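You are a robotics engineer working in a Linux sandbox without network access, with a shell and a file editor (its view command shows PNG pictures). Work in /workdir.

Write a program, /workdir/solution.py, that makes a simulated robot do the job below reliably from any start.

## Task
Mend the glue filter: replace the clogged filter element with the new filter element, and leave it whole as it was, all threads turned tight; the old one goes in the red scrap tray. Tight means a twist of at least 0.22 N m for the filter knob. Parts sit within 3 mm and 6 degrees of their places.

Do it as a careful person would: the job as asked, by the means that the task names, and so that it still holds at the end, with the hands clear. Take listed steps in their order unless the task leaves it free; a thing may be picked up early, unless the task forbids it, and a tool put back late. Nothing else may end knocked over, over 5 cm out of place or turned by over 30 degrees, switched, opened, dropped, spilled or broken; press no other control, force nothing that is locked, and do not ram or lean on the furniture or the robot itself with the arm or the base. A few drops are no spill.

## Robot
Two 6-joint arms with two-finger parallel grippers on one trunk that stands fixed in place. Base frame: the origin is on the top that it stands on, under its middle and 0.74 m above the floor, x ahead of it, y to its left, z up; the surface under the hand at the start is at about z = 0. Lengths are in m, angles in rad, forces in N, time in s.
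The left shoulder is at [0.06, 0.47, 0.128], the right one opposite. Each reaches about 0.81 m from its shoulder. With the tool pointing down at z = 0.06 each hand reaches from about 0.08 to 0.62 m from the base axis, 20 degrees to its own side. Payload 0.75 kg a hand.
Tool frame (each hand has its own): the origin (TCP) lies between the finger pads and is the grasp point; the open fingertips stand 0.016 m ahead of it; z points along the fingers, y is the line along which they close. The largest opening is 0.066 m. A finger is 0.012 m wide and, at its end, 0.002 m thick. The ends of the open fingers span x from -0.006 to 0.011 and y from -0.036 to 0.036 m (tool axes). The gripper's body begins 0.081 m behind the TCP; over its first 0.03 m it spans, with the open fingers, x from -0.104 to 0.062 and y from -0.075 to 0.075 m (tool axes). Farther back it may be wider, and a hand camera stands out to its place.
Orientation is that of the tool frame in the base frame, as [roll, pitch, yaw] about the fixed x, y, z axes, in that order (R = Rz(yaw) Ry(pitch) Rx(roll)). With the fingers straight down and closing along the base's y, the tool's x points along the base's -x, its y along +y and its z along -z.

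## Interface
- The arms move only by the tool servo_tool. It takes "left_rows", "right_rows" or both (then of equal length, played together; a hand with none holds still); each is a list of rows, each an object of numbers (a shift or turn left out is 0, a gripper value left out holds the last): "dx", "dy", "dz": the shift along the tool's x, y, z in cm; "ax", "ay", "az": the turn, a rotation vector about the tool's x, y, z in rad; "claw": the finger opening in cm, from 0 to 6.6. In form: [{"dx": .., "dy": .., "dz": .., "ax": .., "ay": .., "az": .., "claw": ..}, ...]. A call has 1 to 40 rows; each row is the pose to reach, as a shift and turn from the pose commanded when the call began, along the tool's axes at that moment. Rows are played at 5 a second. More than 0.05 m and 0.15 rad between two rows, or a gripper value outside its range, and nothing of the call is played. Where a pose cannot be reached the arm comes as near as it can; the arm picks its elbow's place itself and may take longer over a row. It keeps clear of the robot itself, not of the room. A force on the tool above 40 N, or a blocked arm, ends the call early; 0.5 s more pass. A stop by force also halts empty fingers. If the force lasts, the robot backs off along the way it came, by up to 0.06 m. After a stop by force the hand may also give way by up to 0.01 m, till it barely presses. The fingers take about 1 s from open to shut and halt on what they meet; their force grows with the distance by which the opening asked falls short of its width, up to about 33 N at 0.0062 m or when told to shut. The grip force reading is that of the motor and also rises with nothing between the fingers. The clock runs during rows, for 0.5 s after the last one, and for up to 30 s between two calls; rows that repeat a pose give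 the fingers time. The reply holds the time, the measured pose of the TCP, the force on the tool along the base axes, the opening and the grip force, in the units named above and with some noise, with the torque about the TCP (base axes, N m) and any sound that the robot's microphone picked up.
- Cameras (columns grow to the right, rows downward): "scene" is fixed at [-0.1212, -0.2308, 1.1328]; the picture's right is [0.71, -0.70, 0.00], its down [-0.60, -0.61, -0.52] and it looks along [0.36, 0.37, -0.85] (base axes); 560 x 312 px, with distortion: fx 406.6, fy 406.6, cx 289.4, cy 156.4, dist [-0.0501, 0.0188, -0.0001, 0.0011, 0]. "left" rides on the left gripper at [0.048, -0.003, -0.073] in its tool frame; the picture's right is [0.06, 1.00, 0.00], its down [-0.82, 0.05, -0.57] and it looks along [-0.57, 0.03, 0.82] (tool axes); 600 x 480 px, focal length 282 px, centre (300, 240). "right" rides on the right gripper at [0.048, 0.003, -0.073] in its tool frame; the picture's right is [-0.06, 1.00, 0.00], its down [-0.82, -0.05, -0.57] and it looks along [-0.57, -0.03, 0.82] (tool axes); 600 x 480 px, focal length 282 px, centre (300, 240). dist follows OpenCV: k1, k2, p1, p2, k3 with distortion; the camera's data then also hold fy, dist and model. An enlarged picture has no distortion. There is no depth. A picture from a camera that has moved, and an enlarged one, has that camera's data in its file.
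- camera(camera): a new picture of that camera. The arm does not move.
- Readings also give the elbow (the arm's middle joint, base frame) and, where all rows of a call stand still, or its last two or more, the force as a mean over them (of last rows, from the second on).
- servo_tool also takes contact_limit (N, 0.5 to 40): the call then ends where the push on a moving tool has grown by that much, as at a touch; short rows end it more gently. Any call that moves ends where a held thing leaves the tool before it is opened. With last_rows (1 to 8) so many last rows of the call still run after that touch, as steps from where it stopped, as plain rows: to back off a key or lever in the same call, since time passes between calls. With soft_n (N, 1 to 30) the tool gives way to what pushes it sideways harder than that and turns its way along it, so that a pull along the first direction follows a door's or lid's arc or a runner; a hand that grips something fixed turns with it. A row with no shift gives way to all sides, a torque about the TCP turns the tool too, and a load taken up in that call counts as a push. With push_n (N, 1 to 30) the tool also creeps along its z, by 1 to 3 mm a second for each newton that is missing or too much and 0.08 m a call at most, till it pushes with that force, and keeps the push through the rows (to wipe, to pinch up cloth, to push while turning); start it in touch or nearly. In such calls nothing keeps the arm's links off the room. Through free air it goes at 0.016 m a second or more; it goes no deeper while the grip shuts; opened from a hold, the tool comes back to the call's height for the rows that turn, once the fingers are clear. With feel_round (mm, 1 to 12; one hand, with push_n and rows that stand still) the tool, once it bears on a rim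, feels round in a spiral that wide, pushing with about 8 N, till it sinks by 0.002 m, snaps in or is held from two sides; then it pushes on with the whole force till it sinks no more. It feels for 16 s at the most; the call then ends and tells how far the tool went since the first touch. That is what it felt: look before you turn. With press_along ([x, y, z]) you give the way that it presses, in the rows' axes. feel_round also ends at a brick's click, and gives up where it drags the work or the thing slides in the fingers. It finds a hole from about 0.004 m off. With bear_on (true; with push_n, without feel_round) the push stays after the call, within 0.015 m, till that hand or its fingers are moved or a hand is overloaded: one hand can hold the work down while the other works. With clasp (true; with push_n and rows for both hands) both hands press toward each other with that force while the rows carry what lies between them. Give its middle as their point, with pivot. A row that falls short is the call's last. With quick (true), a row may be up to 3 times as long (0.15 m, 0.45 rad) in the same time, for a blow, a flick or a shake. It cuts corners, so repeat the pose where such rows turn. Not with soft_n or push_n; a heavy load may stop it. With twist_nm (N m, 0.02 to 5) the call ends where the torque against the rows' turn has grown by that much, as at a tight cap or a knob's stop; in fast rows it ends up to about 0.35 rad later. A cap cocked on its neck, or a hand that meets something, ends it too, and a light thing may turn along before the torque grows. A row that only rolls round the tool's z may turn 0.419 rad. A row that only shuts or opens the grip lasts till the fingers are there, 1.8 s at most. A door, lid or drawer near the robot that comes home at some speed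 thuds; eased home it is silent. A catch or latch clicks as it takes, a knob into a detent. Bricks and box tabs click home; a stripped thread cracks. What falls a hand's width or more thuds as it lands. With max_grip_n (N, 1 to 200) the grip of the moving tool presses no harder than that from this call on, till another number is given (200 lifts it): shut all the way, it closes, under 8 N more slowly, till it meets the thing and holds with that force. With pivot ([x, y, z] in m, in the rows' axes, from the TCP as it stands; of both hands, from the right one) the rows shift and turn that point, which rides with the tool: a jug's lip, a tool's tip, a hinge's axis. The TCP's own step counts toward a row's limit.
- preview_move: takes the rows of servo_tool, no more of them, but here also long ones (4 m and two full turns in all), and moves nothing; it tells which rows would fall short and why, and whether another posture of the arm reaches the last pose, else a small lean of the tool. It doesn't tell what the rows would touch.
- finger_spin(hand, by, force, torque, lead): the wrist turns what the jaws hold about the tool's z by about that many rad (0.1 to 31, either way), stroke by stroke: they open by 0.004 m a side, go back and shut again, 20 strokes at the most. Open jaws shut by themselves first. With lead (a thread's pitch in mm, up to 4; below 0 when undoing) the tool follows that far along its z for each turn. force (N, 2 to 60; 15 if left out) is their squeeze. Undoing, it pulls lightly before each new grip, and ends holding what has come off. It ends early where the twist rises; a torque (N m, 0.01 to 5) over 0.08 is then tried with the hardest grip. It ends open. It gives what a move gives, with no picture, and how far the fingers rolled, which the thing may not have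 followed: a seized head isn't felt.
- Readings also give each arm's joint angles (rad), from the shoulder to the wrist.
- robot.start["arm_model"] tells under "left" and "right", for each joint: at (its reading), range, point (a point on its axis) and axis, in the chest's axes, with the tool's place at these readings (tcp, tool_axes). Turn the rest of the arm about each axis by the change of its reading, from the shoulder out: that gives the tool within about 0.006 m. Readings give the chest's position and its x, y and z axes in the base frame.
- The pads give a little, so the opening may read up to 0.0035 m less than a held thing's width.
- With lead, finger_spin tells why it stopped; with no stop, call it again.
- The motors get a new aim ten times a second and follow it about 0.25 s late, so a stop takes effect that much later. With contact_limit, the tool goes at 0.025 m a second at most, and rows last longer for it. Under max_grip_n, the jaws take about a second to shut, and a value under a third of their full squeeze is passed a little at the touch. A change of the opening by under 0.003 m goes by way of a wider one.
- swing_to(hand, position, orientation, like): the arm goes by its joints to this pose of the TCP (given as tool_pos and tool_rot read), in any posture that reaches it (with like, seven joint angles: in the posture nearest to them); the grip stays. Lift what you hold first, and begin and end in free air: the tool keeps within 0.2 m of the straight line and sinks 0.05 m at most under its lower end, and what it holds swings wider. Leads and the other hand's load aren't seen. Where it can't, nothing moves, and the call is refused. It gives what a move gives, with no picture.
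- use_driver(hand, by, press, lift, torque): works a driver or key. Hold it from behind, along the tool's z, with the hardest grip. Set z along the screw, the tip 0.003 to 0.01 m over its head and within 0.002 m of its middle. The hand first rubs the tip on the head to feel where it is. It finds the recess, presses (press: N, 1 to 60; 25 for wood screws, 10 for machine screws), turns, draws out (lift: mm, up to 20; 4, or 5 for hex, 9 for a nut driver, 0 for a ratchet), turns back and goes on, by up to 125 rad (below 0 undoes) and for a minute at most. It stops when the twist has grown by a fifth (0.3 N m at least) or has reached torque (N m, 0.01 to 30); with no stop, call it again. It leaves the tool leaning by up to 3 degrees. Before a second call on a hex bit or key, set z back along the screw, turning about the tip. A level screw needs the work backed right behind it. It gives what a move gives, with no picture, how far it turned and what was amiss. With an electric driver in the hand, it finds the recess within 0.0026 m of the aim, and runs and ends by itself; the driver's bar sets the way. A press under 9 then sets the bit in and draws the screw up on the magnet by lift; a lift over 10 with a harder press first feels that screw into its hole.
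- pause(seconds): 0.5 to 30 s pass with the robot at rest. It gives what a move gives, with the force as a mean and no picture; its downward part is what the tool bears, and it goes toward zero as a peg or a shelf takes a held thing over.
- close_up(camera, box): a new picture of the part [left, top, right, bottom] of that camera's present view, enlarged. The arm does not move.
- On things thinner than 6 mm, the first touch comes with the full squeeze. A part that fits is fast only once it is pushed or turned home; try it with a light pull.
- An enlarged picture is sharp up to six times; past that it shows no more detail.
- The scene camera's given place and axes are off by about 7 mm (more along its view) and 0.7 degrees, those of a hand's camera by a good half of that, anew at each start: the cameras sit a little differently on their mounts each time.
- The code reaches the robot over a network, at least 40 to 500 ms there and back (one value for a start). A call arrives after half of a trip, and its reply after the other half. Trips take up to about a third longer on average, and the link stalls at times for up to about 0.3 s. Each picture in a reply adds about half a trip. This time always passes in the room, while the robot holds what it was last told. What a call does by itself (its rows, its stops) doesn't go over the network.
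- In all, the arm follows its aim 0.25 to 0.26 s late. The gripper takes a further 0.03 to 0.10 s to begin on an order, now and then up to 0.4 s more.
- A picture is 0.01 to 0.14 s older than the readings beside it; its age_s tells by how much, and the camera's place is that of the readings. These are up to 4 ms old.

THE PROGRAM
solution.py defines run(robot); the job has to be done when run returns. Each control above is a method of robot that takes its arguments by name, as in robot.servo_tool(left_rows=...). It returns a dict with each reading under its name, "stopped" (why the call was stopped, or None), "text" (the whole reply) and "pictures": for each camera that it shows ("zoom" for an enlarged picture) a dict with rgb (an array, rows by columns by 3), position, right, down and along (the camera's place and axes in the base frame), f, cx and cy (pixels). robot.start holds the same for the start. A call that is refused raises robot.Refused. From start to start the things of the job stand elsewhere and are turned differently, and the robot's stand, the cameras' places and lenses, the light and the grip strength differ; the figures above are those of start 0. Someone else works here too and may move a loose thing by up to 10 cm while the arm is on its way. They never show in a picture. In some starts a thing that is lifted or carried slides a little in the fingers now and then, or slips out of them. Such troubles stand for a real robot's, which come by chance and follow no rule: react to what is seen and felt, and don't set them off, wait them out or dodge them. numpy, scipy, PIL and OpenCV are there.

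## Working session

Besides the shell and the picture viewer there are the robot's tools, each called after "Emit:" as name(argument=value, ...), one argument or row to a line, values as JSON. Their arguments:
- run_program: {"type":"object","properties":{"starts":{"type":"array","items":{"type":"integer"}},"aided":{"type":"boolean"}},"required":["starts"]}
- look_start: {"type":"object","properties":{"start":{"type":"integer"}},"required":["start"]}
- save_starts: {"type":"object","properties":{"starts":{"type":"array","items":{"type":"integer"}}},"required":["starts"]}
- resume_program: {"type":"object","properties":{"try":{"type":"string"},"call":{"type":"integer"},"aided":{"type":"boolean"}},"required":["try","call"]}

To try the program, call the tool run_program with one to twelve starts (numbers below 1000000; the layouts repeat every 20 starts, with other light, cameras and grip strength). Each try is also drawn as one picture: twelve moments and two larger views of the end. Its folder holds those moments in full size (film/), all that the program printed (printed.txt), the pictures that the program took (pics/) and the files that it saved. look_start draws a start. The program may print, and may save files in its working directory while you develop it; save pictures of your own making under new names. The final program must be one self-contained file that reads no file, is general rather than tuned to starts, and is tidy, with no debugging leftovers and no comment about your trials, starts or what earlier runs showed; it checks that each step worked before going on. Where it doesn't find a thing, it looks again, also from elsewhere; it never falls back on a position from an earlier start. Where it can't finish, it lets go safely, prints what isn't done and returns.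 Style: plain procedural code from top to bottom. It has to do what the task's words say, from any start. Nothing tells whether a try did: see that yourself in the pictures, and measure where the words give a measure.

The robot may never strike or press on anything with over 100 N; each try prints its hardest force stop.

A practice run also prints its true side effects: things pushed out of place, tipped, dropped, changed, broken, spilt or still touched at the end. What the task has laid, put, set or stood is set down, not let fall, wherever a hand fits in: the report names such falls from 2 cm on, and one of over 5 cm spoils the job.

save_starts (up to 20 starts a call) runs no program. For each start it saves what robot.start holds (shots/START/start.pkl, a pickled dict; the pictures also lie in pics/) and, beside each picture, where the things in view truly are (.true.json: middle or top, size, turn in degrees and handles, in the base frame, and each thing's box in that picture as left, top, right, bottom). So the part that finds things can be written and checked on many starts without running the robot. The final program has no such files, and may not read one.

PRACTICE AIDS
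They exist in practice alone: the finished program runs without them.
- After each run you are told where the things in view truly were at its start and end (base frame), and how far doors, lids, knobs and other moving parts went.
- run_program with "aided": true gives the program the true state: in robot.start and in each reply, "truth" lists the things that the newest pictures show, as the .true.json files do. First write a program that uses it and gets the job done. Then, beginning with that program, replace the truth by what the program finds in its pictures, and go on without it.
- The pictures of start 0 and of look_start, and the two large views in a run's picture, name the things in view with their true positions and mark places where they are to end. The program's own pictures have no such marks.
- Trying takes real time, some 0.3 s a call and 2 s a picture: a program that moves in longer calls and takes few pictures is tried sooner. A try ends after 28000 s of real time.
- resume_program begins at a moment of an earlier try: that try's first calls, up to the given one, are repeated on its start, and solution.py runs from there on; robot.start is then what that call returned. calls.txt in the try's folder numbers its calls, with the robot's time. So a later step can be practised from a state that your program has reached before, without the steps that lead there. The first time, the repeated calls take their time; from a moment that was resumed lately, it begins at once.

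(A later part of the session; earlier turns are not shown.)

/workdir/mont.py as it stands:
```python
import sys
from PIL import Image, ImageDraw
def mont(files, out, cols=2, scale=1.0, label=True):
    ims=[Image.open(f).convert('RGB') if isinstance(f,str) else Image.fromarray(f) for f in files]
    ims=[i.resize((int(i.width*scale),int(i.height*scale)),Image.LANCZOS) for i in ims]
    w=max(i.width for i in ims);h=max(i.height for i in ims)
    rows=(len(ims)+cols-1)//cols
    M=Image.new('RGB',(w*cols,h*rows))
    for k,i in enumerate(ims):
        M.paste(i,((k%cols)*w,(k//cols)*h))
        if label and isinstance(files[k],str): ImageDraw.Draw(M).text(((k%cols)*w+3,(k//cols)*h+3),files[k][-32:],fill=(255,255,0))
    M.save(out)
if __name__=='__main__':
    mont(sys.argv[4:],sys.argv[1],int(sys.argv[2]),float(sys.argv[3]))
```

```bash
cd /workdir && cat src/50_find.py
```

```text
# ---------------------------------------------------------------- finding things

def see(arm, part, foot, axis, spread, ways, reach=0.008, view=None):
    """Look closely at a part that should be within reach of this place, along the ways: its foot, its axis,
    and the share of its outline that is borne out."""
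    margins = (radius_of(part) + reach) * np.vstack([np.eye(3), -np.eye(3)])
    view = view or hand_view(arm, np.vstack([foot + margins, foot + axis * height(part) + margins]))
    shifts = lattice(reach, 0.001, ways)
    shift = best_shift(view, outline(view, part, foot, axis), foot, colour_of(part), shifts, 0.0015)[1]
    found = fit(view, part, foot + shift, axis, spread)
    note(arm, part, foot, axis, found)
    return found


def take_stock(world, view):
    """Note where a picture shows the loose parts, which may have been moved since they were last seen."""
    parts, found = world["parts"].values(), []
    for part in parts:
        if is_standing(part):
            found += [(score, dict(part, foot=foot * [1, 1, 0])) for score, foot, _ in sightings(view, part)
                      if score > 0.5 and apart(foot, part["foot"]) < 0.15]
    noted = []
    for score, seen in sorted(found, key=lambda sighting: -sighting[0]):
        others = [other for other in parts if other["name"] != seen["name"] and other["state"] not in ("held", "missing")]
        if seen["name"] not in noted and all(apart(middle_of(seen), middle_of(other)) > 0.02 for other in others):
            print("  stock", seen["name"], round(score, 2), np.round(seen["foot"] * 1000), np.round(1000 * apart(seen["foot"], world["parts"][seen["name"]]["foot"]), 1))
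            world["parts"][seen["name"]].update(seen, state="on table")
            noted.append(seen["name"])
    return noted


def stand_over(arm, world, place):
    """Bring a hand to where its camera sees a place on the table from well above."""
    heading = bearing(arm, place)
    for back, lean in itertools.product(np.arange(0.02, 0.5, 0.03), (0.0, 0.3)):
        spot, axes = np.r_[place[:2], 0.26] - (back + 0.26 * lean) * level(heading), pointing_down(heading, lean)
        if apart(spot, arm["base"]) < 0.2:
            spot = np.r_[arm["base"][:2], 0.26] + 0.2 * level(heading)
        if clearance(obstacles(world), hand_points(WIDEST), spot, axes) > 0.03 and reaches(arm, spot, axes):
            make_way(arm, world)
            travel(arm, world, spot, axes, None if arm["held"] else WIDEST)
            break
    return arm


def search(world, last):
    """Move the hands over a thing's last place and then all round there, giving each time the arm to look with."""
    ring = [reach * level(angle) for reach in (0.12, 0.26) for angle in np.arange(6) * np.pi / 3]
    for place in last * [1, 1, 0] + np.array([np.zeros(3)] + ring):
        yield stand_over(min(world["arms"], key=lambda arm: apart(arm["base"], place)), world, place)


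def note_pose(world, part, foot, axis):
    """Take over a pose that was seen; what is nearly upright, on the table or round the rod, is just that."""
    if axis[2] < 0 and part.get("reversible"):
        foot, axis = foot + height(part) * axis, -axis
    part.update(foot=foot, axis=axis)
    on_rod = apart(middle_of(part), world["site"]) < 0.015 and axis[2] > 0.9 and foot[2] > 0.028
    part["state"] = "on rod" if on_rod else "on table"
    if angle_between(axis, UP) < (0.06 if height(part) > 0.03 else 0.2):
        middle = world["site"] if on_rod else middle_of(part)
        part.update(foot=np.r_[middle[:2], foot[2] * (foot[2] > 0.0025)], axis=UP)


def is_standing(part):
    return part["state"] == "on table" and part["axis"][2] == 1.0 and part["foot"][2] == 0.0


def is_seated(part):
    return part["state"] == "on rod" and part["foot"][2] < part.get("rest", part["seat"]) + 0.0025


def find_on_rod(arm, world, part):
    """Whether the part is seen upright on the rod, on its seat or above it."""
    site = world["site"]
    corners = [site + z * UP + (radius_of(part) + 0.006) * level(k * np.pi / 4)
               for z in (part["seat"], max(part["seat"] + height(part), ROD_TOP) + 0.008) for k in range(8)]
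    reach = (ROD_TOP - part["seat"]) / 2 + 0.002
    foot, axis, share = see(arm, part, site + (ROD_TOP + part["seat"]) / 2 * UP, UP, (0.001, 0.003, 0.02), [UP], reach,
                            hand_view(arm, corners))
    if share > 0.45:
        note_pose(world, part, foot, axis)
    return share > 0.45


def pose_in(view, world, part):
    """The pose, of all in which a part may have come to rest, that a picture bears out best: share, foot, axis."""
    axes = [np.sin(tilt) * level(yaw) + np.cos(tilt) * UP
            for tilt, count in ((0.0, 1), (0.2, 6), (np.pi / 2, 24), (2.2, 12), (np.pi, 1))
            for yaw in np.arange(count) * 2 * np.pi / count]
    guesses = sightings(view, part, 0.0, axes)[:6] + sightings(view, part, 0.035, axes)[:3]
    guesses += sightings(view, part, part["seat"] + 0.015, axes[:7])[:3]
    others = [other for other in world["parts"].values() if other is not part and other["state"] == "on table"]
    found = [(0.0, part["foot"], UP)]
    for _, foot, axis in guesses:
        foot, axis, share = fit(view, part, foot, axis, (0.01, 0.01, 0.15), (0.008, 0.004, 0.002, 0.001))
        middle, lowest = foot + axis * height(part) / 2, foot[2] + span_of(part, axis)[0]
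        borne = -0.006 < lowest < (0.16 if apart(middle, world["site"]) < 0.07 else 0.012)
        print("    guess", np.round(foot * 1000), np.round(axis, 2), round(share, 2), round(lowest * 1000, 1))
        if borne and all(apart(middle, middle_of(other)) > 0.015 for other in others):
            found.append((share, foot, axis))
    return max(found, key=lambda pose: pose[0])


def find(world, part):
    """Look for a part in any pose: first on the rod if it was near that, then in every patch of its colour."""
    last, part["state"] = middle_of(part), "missing"
    if apart(last, world["site"]) < 0.04:
        arm = world["arms"][0]
        make_way(arm, world)
        travel(arm, world, world["site"] + (ROD_TOP + 0.07) * UP, pointing_down(bearing(arm, world["site"])), WIDEST)
        if find_on_rod(arm, world, part):
            return
    reach = height(part) + radius_of(part)
    for arm in search(world, last):
        for patch in sorted(patches(hand_view(arm), part, height(part) / 2), key=lambda patch: apart(patch, last))[:4]:
            view = hand_view(arm, patch + reach * np.vstack([np.eye(3), -np.eye(3)]))
            share, foot, axis = pose_in(view, world, part)
            note(arm, part, patch, UP, (foot, axis, share))
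            if share > 0.5:
                return note_pose(world, part, foot, axis)
    raise RuntimeError("the %s is nowhere to be seen" % part["name"])


def find_tray(world):
    for arm in search(world, world["tray"]):
        score, tray = tray_in(hand_view(arm), world["tray"], 0.4)
        if score > 0.6:
            world["tray"] = tray
            return
    raise RuntimeError("the tray is nowhere to be seen")


def find_at_start(world, part, z):
    """The foot of a part that rests at height z: from the scene camera, borne out by an enlarged picture,
    or else from the hands."""
    for wide in (world["scene"], None):
        for _, foot, _ in sightings(wide or scene_view(world), part, z)[:3]:
            closer = sightings(scene_view(world, foot + lattice(0.12, 0.12, np.eye(3))), part, z)
            print("  start", part["name"], np.round(foot, 3), [(round(s, 2), np.round(f, 3)) for s, f, _ in closer[:3]])
            if closer and closer[0][0] > 0.45:
                return closer[0][1]
    for arm in search(world, world["site"]):
        for score, foot, _ in sightings(hand_view(arm), part, z):
            if score > 0.5:
                return foot
    raise RuntimeError("the %s is nowhere to be seen" % part["name"])


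def bare_spots(views, middle):
    """Places round middle that have bare table for some way round them, as (x, y, how far)."""
    cell, bare = 0.004, 0
    for view in views:
        seen, points = from_above(view, tint(view, "table") * unblocked(view), middle * [1, 1, 0], 0.25, cell)
        bare |= cv2.erode(cv2.medianBlur((seen > 0.5).astype(np.uint8), 3), np.ones((5, 5), np.uint8))
    room = cv2.distanceTransform(np.pad(bare, 1), cv2.DIST_L2, 5)[1:-1, 1:-1] * cell
    return np.dstack([points[..., :2], room])[::3, ::3][room[::3, ::3] > 0.035]


def make_world(robot):
    """All that is known of the room. Till the filter is found, the search starts ahead of the robot."""
    picture, ahead = robot.start["pictures"]["scene"], np.array([0.25, 0.0, 0.0])
    return {"robot": robot, "scene": view_of(picture, table_colour(picture["rgb"])),
            "arms": [make_arm(robot, side) for side in ("left", "right")],
            "site": ahead.copy(), "yaw": 0.0, "tray": ahead.copy(), "spots": np.zeros((0, 3)),
            "parts": {name: dict(part, name=name, foot=ahead.copy(), axis=UP, state="missing", failed=[])
                      for name, part in PARTS.items()}}


def survey(world):
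    """Find the filter, the new element and the tray."""
    parts = world["parts"]
    world["site"] = find_at_start(world, WHOLE_FILTER, PARTS["housing"]["seat"]) * [1, 1, 0]
    for name in STACK:
        parts[name].update(foot=world["site"] + PARTS[name]["seat"] * UP, state="on rod")
    parts["new element"].update(foot=find_at_start(world, parts["new element"], 0.0), state="on table")
    score, world["tray"] = tray_in(world["scene"], world["site"], 0.6)
    print("  start tray", score, world["tray"])
    if score < 0.4:
        find_tray(world)


def get_ready(world):
    """Calibrate both arms, the one nearer to the filter last, and find bare table between each and the filter."""
    world["arms"].sort(key=lambda arm: apart(arm["base"], world["site"]))
    for arm in world["arms"][::-1]:
        make_way(arm, world)
        if not calibrate(arm, world):
            raise RuntimeError("the %s arm could not be calibrated on the filter" % arm["side"])
        shift = arm["cal"][BASE] * [1, 1, 0]
        places = [world["site"], world["tray"], world["spots"], world["scene"]["eye"]]
        for place in places + [part["foot"] for part in world["parts"].values()]:
            place -= shift
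        for other in world["arms"]:
            other["cal"][BASE] -= shift * other["cal"].any()
        world["yaw"] = arm["cal"][YAW]
        map_table(arm, world)


def map_table(arm, world):
    way = arm["base"] - world["site"]
    views = [hand_view(stand_over(arm, world, world["site"] + share * way)) for share in (0.25, 0.6)]
    world["spots"] = np.vstack([world["spots"], bare_spots(views, world["site"] + 0.5 * way)])
    score, tray = tray_in(views[-1], world["tray"], 0.08)
    print("tray", world["tray"], tray, score, len(world["spots"]))
    if score > 0.75:
        world["tray"] = tray
```

```bash
cd /workdir && cat src/60_handle.py
```

```text
# ---------------------------------------------------------------- taking and putting

SWINGS = np.array([0.0, 0.4, -0.4, 0.8, -0.8, 1.2, -1.2, 1.6, -1.6])


def has_fallen(axis):
    return axis[2] < 0.9


def grip_place(part, axes):
    """Where the tool has to be for the fingertips to pinch a part. The knob goes on the wrist's own axis,
    and a fallen part is taken by its upper end."""
    if has_fallen(part["axis"]):
        return part["foot"] + 0.7 * height(part) * part["axis"] - axes @ (FINGERTIP - [0.0, 0.0, 0.005])
    return part["foot"] + part["pinch"] * part["axis"] - axes @ (FINGERTIP * [part["name"] != "knob", 1, 1])


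def gape(part):
    return min(part["width"] + 0.016, WIDEST)


def carrying(arm, foot, heading):
    """The tool pose that stands the held part upright on this place."""
    axes = pointing_down(heading)
    axes = tipping(axes @ arm["held"]["axis"]).T @ axes
    return foot - axes @ arm["held"]["foot"], axes


def held_pose(arm):
    place, axes = tool_pose(arm)
    return place + axes @ arm["held"]["foot"], axes @ arm["held"]["axis"]


def note_hold(arm, part, foot, axis):
    place, axes = tool_pose(arm)
    arm["held"] = {"part": part, "foot": axes.T @ (foot - place), "axis": axes.T @ axis}
    part.update(state="held")


def has_hold(arm, part):
    return part["width"] - 0.0045 < arm["opening"] < part["width"] + 0.003


def check_hold(arm, view=None):
    """See how the part sits between the fingers now; if it isn't as it was, try it slid and swung about them."""
    part, (place, axes) = arm["held"]["part"], tool_pose(arm)
    if not has_hold(arm, part):
        raise RuntimeError("the %s has left the fingers" % part["name"])
    (foot, axis), tips, ways = held_pose(arm), place + axes @ FINGERTIP, axes.T[[0, 2]]
    best = see(arm, part, foot, axis, (0.002, 0.002, 0.05), ways, 0.008, view)
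    if best[2] < 0.45:
        view = hand_view(arm)
        swings = [turn(axes[:, 1] * angle) for angle in np.arange(-1.2, 1.3, 0.15)]
        best = max((see(arm, part, tips + swing @ (foot - tips), swing @ axis, (0.005, 0.005, 0.1), ways, 0.04, view)
                    for swing in swings), key=lambda found: found[2])
    if best[2] < 0.4:
        raise RuntimeError("the %s is not seen between the fingers" % part["name"])
    note_hold(arm, part, *best[:2])
    tell_hold(arm)


def grips(arm, part):
    """Ways to take a part, as (cost, lean toward its axis, tool axes)."""
    if has_fallen(part["axis"]):
        yaw = np.arctan2(part["axis"][1], part["axis"][0])
        ways = [(0.3 * abs(lean - 0.9), yaw + np.pi * (side < 0), side * lean)
                for side in (-1, 1) for lean in (0.7, 0.8, 0.9, 1.05, 1.2, 1.3)]
    else:
        ways = [(4 * lean + 0.3 * abs(swing), bearing(arm, part["foot"]) + swing, lean)
                for lean in (0.0, 0.15, 0.3, 0.45) for swing in SWINGS]
    return [(cost, lean, tipping(part["axis"]) @ pointing_down(heading, lean)) for cost, heading, lean in ways]


def way_in(part, axes):
    """The pose from which the open fingers go straight on to their grip, clear of the part and of the rod."""
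    way = UP if has_fallen(part["axis"]) else part["axis"]
    top = max(part["foot"][2] + span_of(part, part["axis"])[1], ROD_TOP * (part["state"] == "on rod"))
    place = grip_place(part, axes)
    return place + way * (top + 0.018 - (place + axes @ FINGERTIP)[2]), axes


def can_bring(arm, part, axes, lean, goal):
    """Whether an arm that grips a part with these tool axes can lift it and stand it on the goal, or on the table."""
    place = grip_place(part, axes)
    rise = ROD_TOP + 0.012 - part["foot"][2] if part["state"] == "on rod" else 0.06
    if not all(reaches(arm, stop, axes) for stop in (place, way_in(part, axes)[0], place + rise * UP)):
        return False
    holding = dict(arm, held={"part": part, "foot": axes.T @ (part["foot"] - place), "axis": axes.T @ part["axis"]})
    if has_fallen(part["axis"]):
        return hand_points(WIDEST)[:76].dot(carrying(holding, np.zeros(3), 0.0)[1][2]).min() + \
            carrying(holding, np.zeros(3), 0.0)[0][2] > 0.012
    return goal is None or reaches(arm, *carrying(holding, goal, bearing(arm, goal)))


def choose_grip(world, part, goal):
    """An arm and tool axes with which the part can be taken and then brought to goal. Of grips that went wrong
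    before, it thinks less."""
    things, choices = obstacles(world, [part["name"]]), []
    for rank, arm in enumerate(world["arms"]):
        for cost, lean, axes in grips(arm, part):
            room = clearance(things, hand_points(gape(part)), grip_place(part, axes), axes)
            room = 0.02 if part["state"] == "on rod" else min(room, 0.02)
            cost += 0.5 * sum(np.linalg.norm(axes - other) < 0.3 for other in part["failed"])
            choices.append((cost + 0.5 * rank - 100 * room, arm, lean, axes))
    for _, arm, lean, axes in sorted(choices, key=lambda choice: choice[0]):
        if can_bring(arm, part, axes, lean, goal):
            return arm, axes
    raise RuntimeError("no arm can take the %s where it is" % part["name"])


def come_over(world, part, goal):
    """Bring a hand high over a standing part, till a picture shows it and its neighbours where they are thought
    to be; gives the arm and the tool axes for the grip."""
    for _ in range(6):
        arm, axes = choose_grip(world, part, goal)
        make_way(arm, world)
        if not is_standing(part):
            return arm, axes
        rise = max(CRUISE, height(part) + 0.05) - part["pinch"]
        travel(arm, world, grip_place(part, axes) + rise * UP, axes, gape(part))
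        before = obstacles(world)
        if part["name"] not in take_stock(world, hand_view(arm)):
            find(world, part)
        elif np.abs(before - obstacles(world)).max() < 0.006:
            return arm, axes
    raise RuntimeError("the %s does not stay where it is" % part["name"])


def reach_for(world, part, goal=None):
    """Bring open fingers round a part, going by what the hand's camera sees of it."""
    arm, axes = come_over(world, part, goal)
    travel(arm, world, *way_in(part, axes), gape(part))
    if is_seated(part):
        foot, axis, share = see(arm, part, part["foot"], UP, (0.001, 0.001, 0.01), [UP], 0.002)
    else:
        spread = (0.005, 0.001, 0.01) if is_standing(part) else (0.005, 0.005, 0.1)
        foot, axis, share = see(arm, part, part["foot"], part["axis"], spread, np.eye(3)[:2])
    if share < 0.4 or angle_between(axis, part["axis"]) > 0.15:
        raise RuntimeError("the %s is not where it was" % part["name"])
    if not is_seated(part):
        note_pose(world, part, foot, axis)
    part["failed"].append(axes)
    settle(arm, *way_in(part, axes), 0.002, 0.004)
    place = grip_place(part, axes)
    tell_miss(arm, "hover", place, axes)
    if not move(arm, place + 0.0005 * UP, axes, 0.007, free=False, contact_limit=20):
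        raise RuntimeError("the fingers met something on the way down to the %s" % part["name"])
    tell_miss(arm, "down", place, axes)
    settle(arm, place, axes, 0.0015, 0.0015, 4)
    tell_miss(arm, "settled", place, axes)
    return arm


def grip(arm, part):
    foot, axis = part["foot"], part["axis"]
    jaws(arm, 0.0, part["squeeze"])
    tell(arm, "grip")
    if not has_hold(arm, part):
        raise RuntimeError("the fingers did not close on the %s" % part["name"])
    note_hold(arm, part, foot, axis)
    part["failed"].pop()


def lift(arm, z):
    """Raise the held part straight up till its foot is at z."""
    part, place = arm["held"]["part"], tool_pose(arm)[0]
    if not move(arm, place + (z - held_pose(arm)[0][2]) * UP, step=0.008, free=False) or not has_hold(arm, part):
        raise RuntimeError("the %s did not come up with the fingers" % part["name"])
    tell(arm, "lifted")


def take(world, part, goal=None):
    """Pick a part up, unless it is held already; gives the arm that holds it."""
    for arm in world["arms"]:
        if arm["held"] is not None:
            return arm
    arm = reach_for(world, part, goal)
    on_rod, askew = part["state"] == "on rod", part["axis"][2] < 1.0
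    grip(arm, part)
    check_hold(arm)
    z, across = held_pose(arm)[0][2], tool_pose(arm)[1][:, 1]
    if on_rod and askew:
        move(arm, *carrying(arm, world["site"] + (z + 0.004) * UP, np.arctan2(-across[0], across[1])), 0.002, free=False)
    lift(arm, ROD_TOP + 0.01 if on_rod else z + (0.06 if askew else 0.015))
    return arm


def let_go(arm, state):
    """Open the fingers and draw them back off the part."""
    part, (place, axes) = arm["held"]["part"], tool_pose(arm)
    part.update(zip(("foot", "axis"), held_pose(arm)), state=state)
    arm["held"] = None
    jaws(arm, gape(part))
    top = max(part["foot"][2] + height(part), ROD_TOP * (state == "on rod")) + 0.018
    move(arm, place + (top - (place + axes @ FINGERTIP)[2]) * UP, step=0.01)


def free_spot(arm, world):
    """A place on the bare table for the held part, and the heading with which the hand has room there.
    Low parts go close together; a tall one, which would be in the hand's way, goes apart from them."""
    part, things, choices = arm["held"]["part"], obstacles(world), []
    points, home = hand_points(gape(part)), world["site"] + 0.18 * unit((arm["base"] - world["site"]) * [1, 1, 0])
    for spot, bare in zip(world["spots"] * [1, 1, 0], world["spots"][:, 2]):
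        gap = np.min(np.linalg.norm(things[:, :2] - spot[:2], axis=1) - things[:, 2]) - radius_of(part)
        away = abs(apart(spot, home) - (0.15 if height(part) > 0.08 else 0.0)) - min(bare, 0.04 + radius_of(part))
        for swing in SWINGS if gap > 0.015 else ():
            heading = bearing(arm, spot) + swing
            room = clearance(things, points, *carrying(arm, spot, heading))
            if room > 0.01:
                choices.append((away + 0.02 * abs(swing) - 3 * min(room, 0.018) - 3 * min(gap, 0.025), spot, heading))
    for _, spot, heading in sorted(choices, key=lambda choice: choice[0]):
        if apart(spot, arm["base"]) < 0.48 and reaches(arm, *carrying(arm, spot, heading)):
            return spot, heading
    raise RuntimeError("there is no free place for the %s" % part["name"])


def is_bare(arm, view, spot):
    """Whether all that can be seen of the table round this spot, past the held part, is bare."""
    part, foot = arm["held"]["part"], held_pose(arm)[0]
    shifts = lattice(0.05, 0.002, np.eye(3)[:2])
    points = spot + shifts[np.linalg.norm(shifts, axis=1) < radius_of(part) + 0.018]
    hull = (radius_of(part) + 0.003, -0.003, height(part), None)
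    pixels = project(view, points[~covered(points - foot, view["eye"] - foot, hull, False)])[None]
    print("  bare", pixels.shape[1], len(points), np.sum(sample(tint(view, "table"), pixels, 1.0) < 0.3))
    return np.sum(sample(tint(view, "table"), pixels, 1.0) < 0.3) < 20


def look_down(arm, world, spot, heading):
    """Carry the held part to where the camera looks past it at this spot, and take a picture."""
    travel(arm, world, *carrying(arm, np.r_[spot[:2], CRUISE] + 0.03 * level(heading), heading))
    view = hand_view(arm)
    check_hold(arm, view)
    take_stock(world, view)
    return view


def set_down(arm, world, spot, heading, state):
    part = arm["held"]["part"]
    travel(arm, world, *carrying(arm, spot + 0.02 * UP, heading))
    move(arm, *carrying(arm, spot - 0.0005 * UP, heading), 0.005, free=False, contact_limit=15)
    tell_miss(arm, "set down", *carrying(arm, spot, heading))
    if held_pose(arm)[0][2] > spot[2] + 0.006:
        raise RuntimeError("something is under the %s" % part["name"])
    let_go(arm, state)
    foot, _, share = see(arm, part, np.r_[part["foot"][:2], spot[2]], UP, (0.005, 0.001, 0.01), np.eye(3)[:2])
    if share < 0.4:
        raise RuntimeError("the %s does not stand where it was put" % part["name"])
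    part.update(foot=np.r_[foot[:2], spot[2]], axis=UP)


def put_aside(arm, world):
    for _ in range(5):
        spot, heading = free_spot(arm, world)
        view = look_down(arm, world, spot, heading)
        room = clearance(obstacles(world), hand_points(gape(arm["held"]["part"]), arm["held"]), *carrying(arm, spot, heading))
        if room > 0.008 and is_bare(arm, view, spot):
            return set_down(arm, world, spot, heading, "on table")
        world["spots"] = world["spots"][np.linalg.norm(world["spots"][:, :2] - spot[:2], axis=1) > 0.02]
    raise RuntimeError("no place is free for the %s" % arm["held"]["part"]["name"])


def put_in_tray(arm, world):
    for _ in range(4):
        heading = bearing(arm, world["tray"])
        score, tray = tray_in(look_down(arm, world, world["tray"], heading), world["tray"], 0.1)
        print("  tray", score, tray, world["tray"])
        if score < 0.6:
            find_tray(world)
            make_way(arm, world)
            continue
        moved, world["tray"] = apart(tray, world["tray"]), tray
        if moved < 0.03:
            return set_down(arm, world, tray, heading, "in tray")
    raise RuntimeError("the tray does not stay where it is")


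def put_on_rod(arm, world):
    """Lower the held part over the rod to its seat, easing it through each narrow place."""
    part, site = arm["held"]["part"], world["site"]
    heading = bearing(arm, site)
    travel(arm, world, *carrying(arm, site + (ROD_TOP + 0.012) * UP, heading))
    check_hold(arm)
    for gate in part["gates"]:
        for offset in [np.zeros(3)] + [0.0015 * level(heading + k * np.pi / 2) for k in (0, 2, 1, 3)]:
            before = carrying(arm, site + offset + (gate + 0.004) * UP, heading)
            move(arm, *before, 0.007, free=gate == ROD_TOP)
            tell_miss(arm, "before", *before)
            settle(arm, *before, 0.0005, 0.0015, 5)
            tell_miss(arm, "settled", *before)
            through = carrying(arm, site + offset + (gate - 0.004) * UP, heading)
            move(arm, *through, 0.002, free=False)
            tell_miss(arm, "through", *through)
            check_hold(arm)
            if held_pose(arm)[0][2] < gate - 0.002:
                break
        else:
            raise RuntimeError("the %s does not go over the rod" % part["name"])
    seat = carrying(arm, site + part.get("rest", part["seat"]) * UP, heading)
    move(arm, *seat, 0.006, free=False, contact_limit=20)
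    tell_miss(arm, "seat", *seat)
    let_go(arm, "on rod")
    if not find_on_rod(arm, world, part) or not is_seated(part):
        raise RuntimeError("the %s is not on its seat" % part["name"])
```

```bash
cd /workdir && cat src/70_knob.py src/80_job.py dbg.py lib.py
```

```text
# ---------------------------------------------------------------- the knob

def wrist(arm):
    """The wrist's angle, clockwise as seen from above."""
    return arm["clockwise"] * arm["q"][5]


def roll_range(arm, world):
    """The span of wrist angles, round the present one, in which the hand keeps clear."""
    things, points, ends = obstacles(world, ["filter"] + list(PARTS)), hand_points(WIDEST), []
    for limit in arm["range"][5]:
        end = arm["q"][5]
        for angle in np.linspace(end, limit - 0.2 * np.sign(limit), 30):
            if clearance(things, points, *true_forward(arm, np.r_[arm["q"][:5], angle])[:2]) < 0.015:
                break
            end = angle
        ends.append(arm["clockwise"] * end)
    return sorted(ends)


def roll(arm, aim, by, step=0.4, **options):
    angles = np.linspace(0.0, arm["clockwise"] * by, int(abs(by) / step) + 2)
    return play(arm, [aim + angle * np.eye(6)[5] for angle in angles], **options)


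def twist(arm, by, step=0.4, **options):
    """Turn the gripped knob, clockwise if by is over 0, with the arm bearing lightly the way that the thread goes."""
    place, axes = tool_pose(arm)
    goal = inverse(arm, place - np.sign(by) * PITCH * UP, axes, arm["q"])[0]
    middle, half = friction_band(arm, goal)
    return roll(arm, goal + middle + 0.5 * np.sign(np.round((goal - arm["q"]) / 0.0014)) * half, by, step, **options)


def new_grip(arm, knob, angle):
    """Open the fingers, roll the wrist to this angle, and take the knob again."""
    play(arm, [arm["q"] + friction_band(arm, arm["q"])[0]])
    jaws(arm, gape(knob))
    roll(arm, arm["aim"], angle - wrist(arm))
    axes = tool_pose(arm)[1]
    axes = turn(np.cross(axes[:, 2], -UP)) @ axes
    tell_miss(arm, "regrip", grip_place(knob, axes), axes)
    settle(arm, grip_place(knob, axes), axes, 0.002, 0.002, 3)
    jaws(arm, 0.0, knob["squeeze"])
    if not has_hold(arm, knob):
        raise RuntimeError("the fingers did not close on the knob")


def follow_thread(knob, by):
    """Note the knob's height after a clockwise turn."""
    z = np.clip(knob["foot"][2] - by * PITCH / (2 * np.pi), knob["seat"], knob["rest"])
    knob["foot"] = np.r_[knob["foot"][:2], z]


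def twist_felt(arm):
    return arm["reply"][arm["side"] + "_moment"][2]


def unscrew(world, knob):
    """Undo the knob stroke by stroke, till it comes up with a light pull; gives the arm that holds it."""
    arm = reach_for(world, knob)
    low, high = roll_range(arm, world)
    print("range", low, high)
    for _ in range(int(80 / max(high - low, 1.0))):
        new_grip(arm, knob, high)
        if not twist(arm, low - high):
            raise RuntimeError("the hand was stopped in turning the knob")
        follow_thread(knob, wrist(arm) - high)
        tell(arm, "twisted")
        if knob["foot"][2] > knob["rest"] - 0.0015:
            start = tool_pose(arm)[0]
            move(arm, start + 0.003 * UP, step=0.002, free=False)
            rise = tool_pose(arm)[0][2] - start[2]
            tell(arm, "rise %.1f" % (rise * 1000))
            if rise > 0.002:
                note_hold(arm, knob, knob["foot"] + rise * UP, UP)
                check_hold(arm)
                lift(arm, ROD_TOP + 0.008)
                return arm
    raise RuntimeError("the knob does not come off")


def turn_tight(arm, friction):
    """Turn the knob on in small steps for as long as it resists; whether the twist has come to be enough."""
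    firm = 0
    for count in range(20):
        roll(arm, arm["aim"], 0.01 if firm else 0.05)
        tell(arm, "tighten")
        felt = twist_felt(arm) - friction
        firm = firm + 1 if felt > TIGHT else 0
        if firm == 2 or count >= 3 and felt < 0.05:
            break
    return firm == 2


def screw_on(world, knob):
    """Run the knob down stroke by stroke, and turn it tight where it meets resistance."""
    arm = reach_for(world, knob)
    low, high = roll_range(arm, world)
    idle, tight = [], False
    for _ in range(int(80 / max(high - low, 1.0)) + 4):
        new_grip(arm, knob, low)
        near_seat = knob["foot"][2] < knob["seat"] + 0.003
        if twist(arm, high - low, 0.2 if near_seat else 0.4, twist_nm=0.2 if near_seat else 0.3):
            idle.append(twist_felt(arm))
        follow_thread(knob, wrist(arm) - low)
        tell(arm, "screwed %.1f" % (knob["foot"][2] * 1000))
        friction = np.clip(np.median(idle), 0.05, 0.2) if idle else 0.1
        if arm["stopped"] or twist_felt(arm) > friction + 0.1:
            new_grip(arm, knob, max(low, min(wrist(arm), high - 1.2)))
            tight = turn_tight(arm, friction)
            if tight:
                break
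    play(arm, [arm["q"] + friction_band(arm, arm["q"])[0]])
    note_hold(arm, knob, knob["foot"], UP)
    let_go(arm, "on rod")
    if not tight or not find_on_rod(arm, world, knob) or knob["foot"][2] > knob["seat"] + 0.0025:
        raise RuntimeError("the knob is not tight on its seat")


# ---------------------------------------------------------------- the job

def recover(world, part):
    """After a mishap, raise the hands and find out where the part has got to."""
    for arm in world["arms"]:
        if arm["held"] is not None and not has_hold(arm, part):
            part.update(foot=held_pose(arm)[0], state="missing")
            arm["held"] = None
        if not arm["resting"]:
            place = tool_pose(arm)[0]
            if arm["held"] is None:
                jaws(arm, gape(part))
            lowest = np.min(place[2] + hand_points(arm["opening"], arm["held"]) @ tool_pose(arm)[1][2])
            top = ROD_TOP + 0.012 if apart(place, world["site"]) < 0.06 else CRUISE
            move(arm, place + max(top - lowest, 0.0) * UP, step=0.008, free=False)
    if part["state"] != "held":
        find(world, part)


def fetch(world, part, goal):
    """Take a part for a goal; one that sits askew in the fingers is first stood on the table and taken anew."""
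    arm = take(world, part, goal)
    if -arm["held"]["axis"][2] < 0.85:
        put_aside(arm, world)
        arm = take(world, part, goal)
    return arm


def take_off(world, part):
    if part["name"] == "knob" and part["state"] == "on rod":
        unscrew(world, part)
    if not is_standing(part):
        put_aside(take(world, part), world)


def scrap(world, part):
    put_in_tray(fetch(world, part, world["tray"] + CRUISE * UP), world)


def put_on(world, part):
    if not is_seated(part):
        put_on_rod(fetch(world, part, world["site"] + (ROD_TOP + 0.012) * UP), world)


def tighten(world, knob):
    put_on(world, knob)
    screw_on(world, knob)


def persist(world, step, part):
    """Do one step of the job; after a mishap, find the part and try again."""
    for _ in range(7):
        try:
            return step(world, part)
        except RuntimeError as trouble:
            print("Trying again:", trouble)
            recover(world, part)
    raise RuntimeError("it went wrong too often")


STEPS = ([(take_off, name, "taking off the " + name) for name in STACK[:0:-1]] +
         [(scrap, "old element", "putting the old element in the tray")] +
         [(put_on, name, "putting on the " + name) for name in ["new element"] + STACK[1:]] +
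         [(tighten, "knob", "tightening the knob")])


import pickle, time, os
np.set_printoptions(precision=4, suppress=True, linewidth=220)
TRACE = []; PICS = []; LOG = []
import builtins
def print(*a, **k):
    line = " ".join(str(x) for x in a)
    if line.startswith(("Trying", "FAILED", "DONE", "Not done")) or line.startswith("   !") and "torque grew" not in line: LOG.append("#%d " % LAST["calls"] + line[:150])
    builtins.print(*a, file=open("log.txt", "a"))
def summary(): builtins.print("\n".join(LOG)); return ""
def trace(arm, tag, **kw):
    r = arm["reply"]; s = arm["side"]
    TRACE.append(dict(kw, tag=tag, side=s, q=arm["q"].copy(), aim=arm["aim"].copy(), bias=arm["friction"].copy(), t=r.get("t"), F=r.get(s+"_contact_force"), M=r.get(s+"_moment"), w=arm["opening"], g=r.get(s+"_gripper_force"), stopped=r["stopped"], pose=tool_pose(arm)))
    if tag == "play":
        extra = [l for l in r["text"].split("\n") if l and not l.startswith(("left", "right", "chest", "t:", "stops so far", "stopped"))]
        if extra or r["stopped"]: print("   !", s, r.get("t"), r["stopped"], extra)
def keep(arm, picture, view):
    PICS.append(dict(picture, side=arm["side"], q=view["q"], opening=arm["opening"], cal=arm["cal"].copy(), t=arm["reply"].get("t"), truth=LAST.get("truth"), held=None if arm["held"] is None else dict(arm["held"])))
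LAST = {"calls": 0}
def spy(robot):
    for name in ("camera", "close_up", "servo_tool", "swing_to", "pause", "preview_move", "finger_spin"):
        def wrap(f, name):
            def g(**k):
                LAST["calls"] += 1
                r = f(**k)
                if name in ("camera", "close_up"): LAST["truth"] = r.get("truth")
                return r
            return g
        setattr(robot, name, wrap(getattr(robot, name), name))
NAMES = {"knob": "filter knob", "washer": "fibre washer", "housing": "filter housing", "disc": "end disc", "gasket": "element gasket", "old element": "clogged filter element", "new element": "new filter element"}
def true_of(name):
    for t in LAST.get("truth") or []:
        if t["name"] == NAMES[name] and "centre" in t: return "TRUE %s foot %s tilt %s" % (t["centre"], t.get("foot_top_z"), t.get("tilt"))
    return ""
def tell(arm, tag=""):
    p, R = tool_pose(arm); r = arm["reply"]; s = arm["side"]
    print(tag, s, "t", r.get("t"), "p", np.round(p*1000, 1), "tilt", np.round(np.degrees(R[:2, 2]), 2), "w %.1f" % (arm["opening"]*1000), "g", r.get(s+"_gripper_force"), "F", r.get(s+"_contact_force"), "M", r.get(s+"_moment"), r["stopped"] or "")
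def dump(**kw):
    for p in PICS:
        if isinstance(p["rgb"], np.ndarray) and p["rgb"].ndim == 3: p["rgb"] = cv2.imencode(".png", p["rgb"])[1]
    pickle.dump(dict(kw, trace=TRACE, pics=PICS), open("trace.pkl", "wb"))
def note(arm, part, foot, axis, found):
    PICS[-1].update(part=part["name"], guess=(foot, axis), found=found, state=part["state"], call=LAST["calls"])
    print("  see #%d" % LAST["calls"], part["name"], part["state"], "foot", np.round(found[0]*1000, 1), "moved", np.round((found[0]-foot)*1000, 1), "tilt", np.round(np.degrees(found[1][:2]), 1), "share %.2f" % found[2], true_of(part["name"]))
def tell_hold(arm):
    print("  hold", np.round(arm["held"]["foot"]*1000, 1), np.round(np.degrees(arm["held"]["axis"][:2]), 1))
def tell_miss(arm, tag, place, axes):
    p, R = tool_pose(arm); r = arm["reply"]; s = arm["side"]
    print("  ", tag, s, "t", r.get("t"), "miss", np.round((p-place)*1000, 1), "deg", np.round(np.degrees(turn_of(R@axes.T)), 1), "F", r.get(s+"_contact_force"))
def checkpoint(world, tag):
    w = dict(world, robot=None, arms=[{k: v for k, v in a.items() if k not in ("robot", "views", "reply")} for a in world["arms"]], scene=dict(world["scene"], tints={}))
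    pickle.dump(w, open("state_%d.pkl" % LAST["calls"], "wb")); print("== %s: call %d" % (tag, LAST["calls"]), flush=True)
def restore(robot, run, call):
    w = pickle.load(open("/workdir/runs/%s/state_%d.pkl" % (run, call), "rb")); w["robot"] = robot; LAST["calls"] = call
    for a in w["arms"]:
        a["robot"] = robot; a["reply"] = robot.start
        if a["side"] + "_tool_pos" in robot.start: read(a, robot.start)
        a["stopped"] = None; a["clockwise"] = np.sign(a["axes"][5] @ a["tool"][:, 2])
        for n, p in w["parts"].items():
            p.update(PARTS[n]); p.setdefault("failed", [])
            if p["state"] == "on table" and p["axis"][2] == 1 and p["foot"][2] < 0.003: p["foot"][2] = 0.0
    return w
import glob
exec("".join(open(f).read() for f in sorted(glob.glob('/workdir/src/*.py')))+open('/workdir/dbg.py').read())
from mont import mont
class Fake:
    def __init__(s,i): s.start=pickle.load(open(f'/workdir/shots/{i}/start.pkl','rb'))
def draw(view,part,foot,axis,im=None,reach=0.0008):
    im=np.clip(view['image']*170,0,255).astype(np.uint8).copy() if im is None else im
    m=outline(view,part,foot,axis)
    if len(m):
        for u in project(view,foot+m[:,0]): cv2.circle(im,tuple(np.round(u*16).astype(int).tolist()),14,(255,255,0),-1,cv2.LINE_AA,4)
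        f,px,n=find_edges(view,m,foot,colour_of(part),reach)
        for u in px: cv2.circle(im,tuple(np.round(u*16).astype(int).tolist()),14,(255,0,255),-1,cv2.LINE_AA,4)
    return im
def load(run):
    d=pickle.load(open(glob.glob(f'/workdir/runs/{run}/trace.pkl')[0],'rb'))
    for p in d['pics']: p['rgb']=cv2.imdecode(p['rgb'],1)
    return d
def arms_of(run):
    F=Fake(0); n=int(run.split('start')[1]); import json
    if not os.path.exists(f'/workdir/shots/{n}'): return load(run)['arms']
    F=Fake(n); return {s:make_arm(F,s) for s in ('left','right')}
def revive(a,p,cal=None):
    a['reply']={}; a['q']=p['q']; a['opening']=p['opening']; a['cal']=(p['cal'] if cal is None else cal).copy(); return hand_view_of(a,p)
def show(v): return np.clip(v['image']*170,0,255).astype(np.uint8).copy()
def dots(im,px,col,r=14):
    for u in px: cv2.circle(im,tuple(np.round(np.clip(u,-99,999)*16).astype(int).tolist()),r,col,-1,cv2.LINE_AA,4)
```

```bash
cd /workdir && ls runs | tail -40; ls runs/031_start10 runs/031_start10/pics | head -60; cat runs/031_start10/log.txt | head -120
```

```text
006_start0
007_start0
008_start0
009_start0
010_start0
011_start0
012_start0
013_start0
014_start0
014_start12
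014_start17
014_start9
015_start12
015_start17
016_start0
017_start0
018_start0
019_start0
020_start0
021_start0
022_start0
023_start0
024_start0
025_start1
025_start3
025_start5
026_start10
026_start15
026_start17
026_start2
026_start4
026_start5
026_start6
026_start7
026_start9
027_start15
028_start5
029_start5
030_start10
031_start10
runs/031_start10:
calls.txt
film
film.png
log.txt
pics
printed.txt
solution.py
trace.pkl

runs/031_start10/pics:
172_zoom.json
172_zoom.png
174_left.json
174_left.png
175_zoom.json
175_zoom.png
179_zoom.json
179_zoom.png
183_right.json
183_right.png
184_zoom.json
184_zoom.png
186_zoom.json
186_zoom.png
190_zoom.json
190_zoom.png
194_left.json
194_left.png
195_zoom.json
195_zoom.png
199_zoom.json
199_zoom.png
205_right.json
205_right.png
206_zoom.json
206_zoom.png
207_zoom.json
207_zoom.png
209_right.json
209_right.png
211_right.json
211_right.png
212_zoom.json
212_zoom.png
213_zoom.json
213_zoom.png
215_zoom.json
215_zoom.png
217_right.json
217_right.png
218_zoom.json
218_zoom.png
219_zoom.json
219_zoom.png
220_zoom.json
220_zoom.png
222_zoom.json
222_zoom.png
225_zoom.json
   ! left 325.3 None ['heard: thud, thud']
  see #129 housing missing foot [148.4  20.5 134. ] moved [ 0.  0. 38.] tilt [0. 0.] share 0.00 TRUE [0.363, 0.29, 0.027] foot [-0.007, 0.061] tilt 90
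    guess [  72. -127.   78.] [-0.86 -0.19 -0.47] 0.52 9.5
    guess [  72. -126.   78.] [-0.87 -0.18 -0.46] 0.52 9.8
    guess [  -5. -163.   81.] [ 0.52 -0.54 -0.66] 0.3 -2.2
    guess [  66. -121.   77.] [-0.4  -0.63 -0.67] 0.2 -6.5
    guess [ 19. -77.  60.] [ 0.51 -0.85 -0.1 ] 0.27 24.2
    guess [  69. -158.   52.] [-0.54  0.84  0.09] 0.27 25.1
    guess [  72. -130.   74.] [-0.91 -0.1  -0.39] 0.48 11.9
    guess [  70. -144.   62.] [-0.6   0.77  0.22] 0.31 36.0
    guess [  71. -137.   66.] [-0.79  0.52  0.32] 0.45 40.2
    guess [  46. -160.   55.] [-0.13 -0.21  0.97] 0.21 48.0
    guess [  44. -168.   52.] [ 0.27 -0.12  0.96] 0.01 43.7
    guess [  60. -175.   55.] [-0.2   0.    0.98] 0.0 50.0
  see #132 housing missing foot [  71.5 -126.6   77.5] moved [18.1 41.9 25.5] tilt [-49.5 -11. ] share 0.52 TRUE [0.363, 0.29, 0.027] foot [-0.007, 0.061] tilt 90
  see #135 housing on table foot [  76.5 -135.6   85.5] moved [ 4.9 -9.1  7.9] tilt [-48.8  -7. ] share 0.07 TRUE [0.363, 0.29, 0.027] foot [-0.007, 0.061] tilt 90
Trying again: the housing is not where it was
    guess [  65. -160.   -8.] [ 0.08 -0.23  0.97] 0.17 -14.5
    guess [  57. -157.   -3.] [0.02 0.03 1.  ] 0.08 -3.7
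    guess [  54. -157.    2.] [-0.26  0.01  0.97] 0.16 -5.2
    guess [  65. -155.  104.] [ 0.  0. -1.] 0.01 -0.0
    guess [ 44. -98.  83.] [ 0.11 -0.69 -0.71] 0.04 -4.0
    guess [  66. -161.    6.] [ 0.14 -0.03  0.99] 0.17 2.2
    guess [  66. -164.   40.] [ 0.03 -0.02  1.  ] 0.16 38.7
    guess [  64. -168.   40.] [-0.01 -0.2   0.98] 0.11 34.3
    guess [  68. -167.  142.] [-0.02  0.04 -1.  ] 0.17 37.3
    guess [  67. -163.   50.] [0. 0. 1.] 0.11 50.0
    guess [  58. -175.   55.] [ 0.1  -0.17  0.98] 0.07 50.0
    guess [  46. -165.   52.] [-0.18  0.05  0.98] 0.07 46.9
  see #140 housing missing foot [  66.  -160.6    6.1] moved [  9.8   4.3 -45.9] tilt [ 8.1 -1.5] share 0.17 TRUE [0.363, 0.29, 0.027] foot [-0.007, 0.061] tilt 90
    guess [315.  47.  56.] [ 0.32 -0.9  -0.28] 0.28 3.6
    guess [361. -32.  16.] [-0.24  0.95  0.2 ] 0.46 -10.1
    guess [366. -31.  21.] [-0.25  0.95  0.18] 0.51 -5.3
    guess [288.  18.  71.] [ 0.77 -0.41 -0.49] 0.17 0.8
    guess [352.  65.  32.] [-0.05 -1.   -0.06] 0.04 0.2
    guess [357. -29.  19.] [-0.06  0.99  0.11] 0.31 -7.6
    guess [333. -50.  56.] [-0.26  0.95  0.18] 0.55 29.5
    guess [254.  22.  91.] [ 0.62 -0.77 -0.14] 0.25 51.2
    guess [246.   1. 110.] [ 0.77 -0.37 -0.52] 0.05 38.1
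    guess [310. -29.  59.] [ 0.02 -0.23  0.97] 0.16 52.4
    guess [316. -27.  61.] [ 0.07 -0.26  0.96] 0.1 53.7
    guess [308. -28.  51.] [-0.07 -0.25  0.97] 0.19 44.1
  see #141 housing missing foot [366.4 -31.3  21.2] moved [ 37.1   9.1 -30.8] tilt [-14.3  54.5] share 0.51 TRUE [0.363, 0.29, 0.027] foot [-0.007, 0.061] tilt 90
  see #144 housing on table foot [374.4 -32.3  21.2] moved [ 8. -1.  0.] tilt [-14.3  54.5] share 0.00 TRUE [0.363, 0.29, 0.027] foot [-0.007, 0.061] tilt 90
Trying again: the housing is not where it was
    guess [ 262. -287.   18.] [0.64 0.76 0.08] 0.25 -8.8
    guess [ 324. -217.   23.] [-0.68 -0.73 -0.05] 0.5 -8.5
    guess [ 248. -206.   73.] [ 0.8  -0.24 -0.55] 0.41 -1.4
    guess [ 257. -276.   24.] [0.71 0.7  0.03] 0.28 -3.2
    guess [ 321. -211.   29.] [-0.61 -0.79 -0.09] 0.58 -5.8
    guess [ 253. -197.   73.] [ 0.74 -0.38 -0.56] 0.53 -2.7
    guess [ 279. -102.  107.] [ 0.63  0.48 -0.6 ] 0.17 28.5
    guess [ 293. -130.   76.] [ 0.6   0.77 -0.2 ] 0.14 30.5
    guess [ 366. -188.  109.] [ 0.73  0.33 -0.6 ] 0.19 30.3
    guess [309. -25. 111.] [0.05 0.38 0.92] 0.22 100.3
    guess [329. -76.  63.] [-0.06 -0.24  0.97] 0.08 56.6
    guess [330. -54.  68.] [-0.27 -0.19  0.94] 0.11 59.0
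  see #149 housing missing foot [ 321.4 -211.1   29.3] moved [ -24.3 -148.5  -22.7] tilt [-35.1 -45. ] share 0.58 TRUE [0.363, 0.29, 0.027] foot [-0.007, 0.061] tilt 90
  see #152 housing on table foot [ 331.2 -220.3   28.4] moved [ 9.8 -9.3 -0.9] tilt [-35.7 -44.6] share 0.03 TRUE [0.363, 0.29, 0.027] foot [-0.007, 0.061] tilt 90
Trying again: the housing is not where it was
    guess [ 343. -187.    1.] [-0.14 -0.18  0.97] 0.09 -4.6
    guess [ 325. -218.   86.] [ 0.42  0.66 -0.62] 0.27 6.3
    guess [ 347. -186.    0.] [-0.12 -0.18  0.98] 0.26 -5.8
    guess [ 346. -186.    1.] [-0.01 -0.15  0.99] 0.22 -2.7
    guess [ 347. -185.   -3.] [ 0.03 -0.15  0.99] 0.16 -7.2
    guess [ 416. -186.   30.] [-0.99 -0.14  0.03] 0.15 2.9
    guess [ 315. -218.  119.] [ 0.55 -0.41 -0.73] 0.18 31.0
    guess [ 338. -225.  134.] [-0.02  0.25 -0.97] 0.18 31.7
    guess [ 322. -226.   97.] [ 0.26  0.95 -0.19] 0.16 52.5
  see #158 housing missing foot [ 324.8 -218.5   86.2] moved [  2.7 -19.6  34.2] tilt [24.3 37.9] share 0.27 TRUE [0.363, 0.29, 0.027] foot [-0.007, 0.061] tilt 90
    guess [428. 128.  33.] [ 0.39 -0.92 -0.06] 0.11 0.2
    guess [479.  50.  13.] [-0.54  0.77  0.33] 0.25 -12.4
    guess [393.  83.  70.] [ 0.78 -0.38 -0.5 ] 0.09 -0.9
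    guess [498. -41.  38.] [-0.29  0.94 -0.17] 0.13 -4.8
    guess [507. -51.  32.] [-0.53  0.85  0.05] 0.11 5.0
    guess [424.   9.  78.] [ 0.4   0.7  -0.59] 0.0 0.0
    guess [373.  50. 111.] [ 0.65 -0.55 -0.53] 0.11 37.8
    guess [478. -94.  69.] [-0.57  0.82  0.01] 0.14 42.2
    guess [383.  77.  74.] [ 0.59 -0.8   0.02] 0.16 47.6
  see #159 housing missing foot [498.5 -41.4  37.5] moved [ 46.6 -59.6 -14.5] tilt [-16.3  54.1] share 0.13 TRUE [0.363, 0.29, 0.027] foot [-0.007, 0.061] tilt 90
    guess [ 339. -195.   80.] [ 0.01 -0.03 -1.  ] 0.36 -24.0
    guess [ 341. -189.    8.] [-0.11 -0.09  0.99] 0.01 4.3
    guess [ 350. -221.   -1.] [-0.16  0.26  0.95] 0.37 -9.5
    guess [ 354. -178.    7.] [-0.19 -0.22  0.96] 0.23 -1.0
    guess [ 340. -199.  -18.] [-0.01  0.04  1.  ] 0.26 -19.2
    guess [ 339. -197.   27.] [0.1  0.09 0.99] 0.17 23.2
    guess [ 434. -206.  121.] [-0.66  0.07 -0.75] 0.3 31.9
    guess [ 340. -198.  115.] [-0.01  0.01 -1.  ] 0.27 11.0
    guess [ 443. -220.   93.] [-0.98  0.18 -0.12] 0.19 54.6
  see #164 housing missing foot [ 339.6 -198.2  115.1] moved [15.9 -1.5 63.1] tilt [-0.3  0.8] share 0.27 TRUE [0.363, 0.29, 0.027] foot [-0.007, 0.061] tilt 90
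    guess [326.  35.  36.] [ 0.11 -0.99 -0.03] 0.26 6.3
    guess [339. -59.  24.] [-0.26  0.96  0.08] 0.27 -2.7
    guess [288.  20.  24.] [ 0.68 -0.73  0.07] 0.19 -2.8
    guess [328.  37.  33.] [ 0.1  -0.99 -0.05] 0.28 1.5
    guess [341. -57.  23.] [-0.25  0.97  0.06] 0.23 -4.1
    guess [340. -48.  17.] [-0.22  0.59  0.78] 0.21 -0.0
    guess [332. -75.  57.] [-0.26  0.96  0.11] 0.25 30.7
    guess [331. -73.  58.] [-0.18  0.98  0.06] 0.26 30.9
    guess [ 345. -100.   82.] [ 0.82  0.54 -0.19] 0.19 37.5
  see #165 housing missing foot [328.   37.5  32.8] moved [-18.3 101.4 -19.2] tilt [  5.5 -57. ] share 0.28 TRUE [0.363, 0.29, 0.027] foot [-0.007, 0.061] tilt 90
    guess [438.  -5.  13.] [-0.37  0.92  0.13] 0.17 -13.8
    guess [401.  76.  40.] [ 0.34 -0.93 -0.17] 0.14 -2.1
    guess [404.  77.  40.] [ 0.31 -0.93 -0.19] 0.14 -4.3
    guess [374.  43.  74.] [ 0.67 -0.48 -0.56] 0.08 -1.3
    guess [500. -65.   5.] [-0.65  0.76 -0.06] 0.17 -26.8
    guess [384.  52.  80.] [ 0.51 -0.63 -0.58] 0.11 2.5
    guess [366.  45.  74.] [ 0.53 -0.84  0.11] 0.2 46.9
    guess [376.  30. 127.] [ 0.35 -0.64 -0.69] 0.16 42.8
    guess [338. -47.  54.] [0.89 0.41 0.19] 0.24 27.8
    guess [412. -14.  46.] [-0.02  0.07  1.  ] 0.05 44.1
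  see #166 housing missing foot [401.1  75.5  40.2] moved [-25.2  95.5 -11.8] tilt [ 19.6 -53. ] share 0.14 TRUE [0.363, 0.29, 0.027] foot [-0.007, 0.061] tilt 90
    guess [ 347. -195.   11.] [-0.18 -0.06  0.98] 0.12 6.4
    guess [ 336. -197.   42.] [-0.33 -0.03  0.94] 0.21 33.0
    guess [ 354. -195.   -9.] [-0.21 -0.09  0.97] 0.32 -14.7
    guess [ 350. -197.    0.] [0. 0. 1.] 0.2 0.0
    guess [ 353. -197.    2.] [-0.27 -0.03  0.96] 0.13 -5.1
    guess [ 338. -218.   86.] [ 0.52  0.53 -0.67] 0.05 2.6
    guess [ 342. -153.  128.] [-0.13 -0.54 -0.83] 0.15 34.5
    guess [ 337. -200.   29.] [0.12 0.13 0.98] 0.22 24.7
    guess [ 298. -209.  132.] [ 0.65  0.61 -0.46] 0.22 64.1
```

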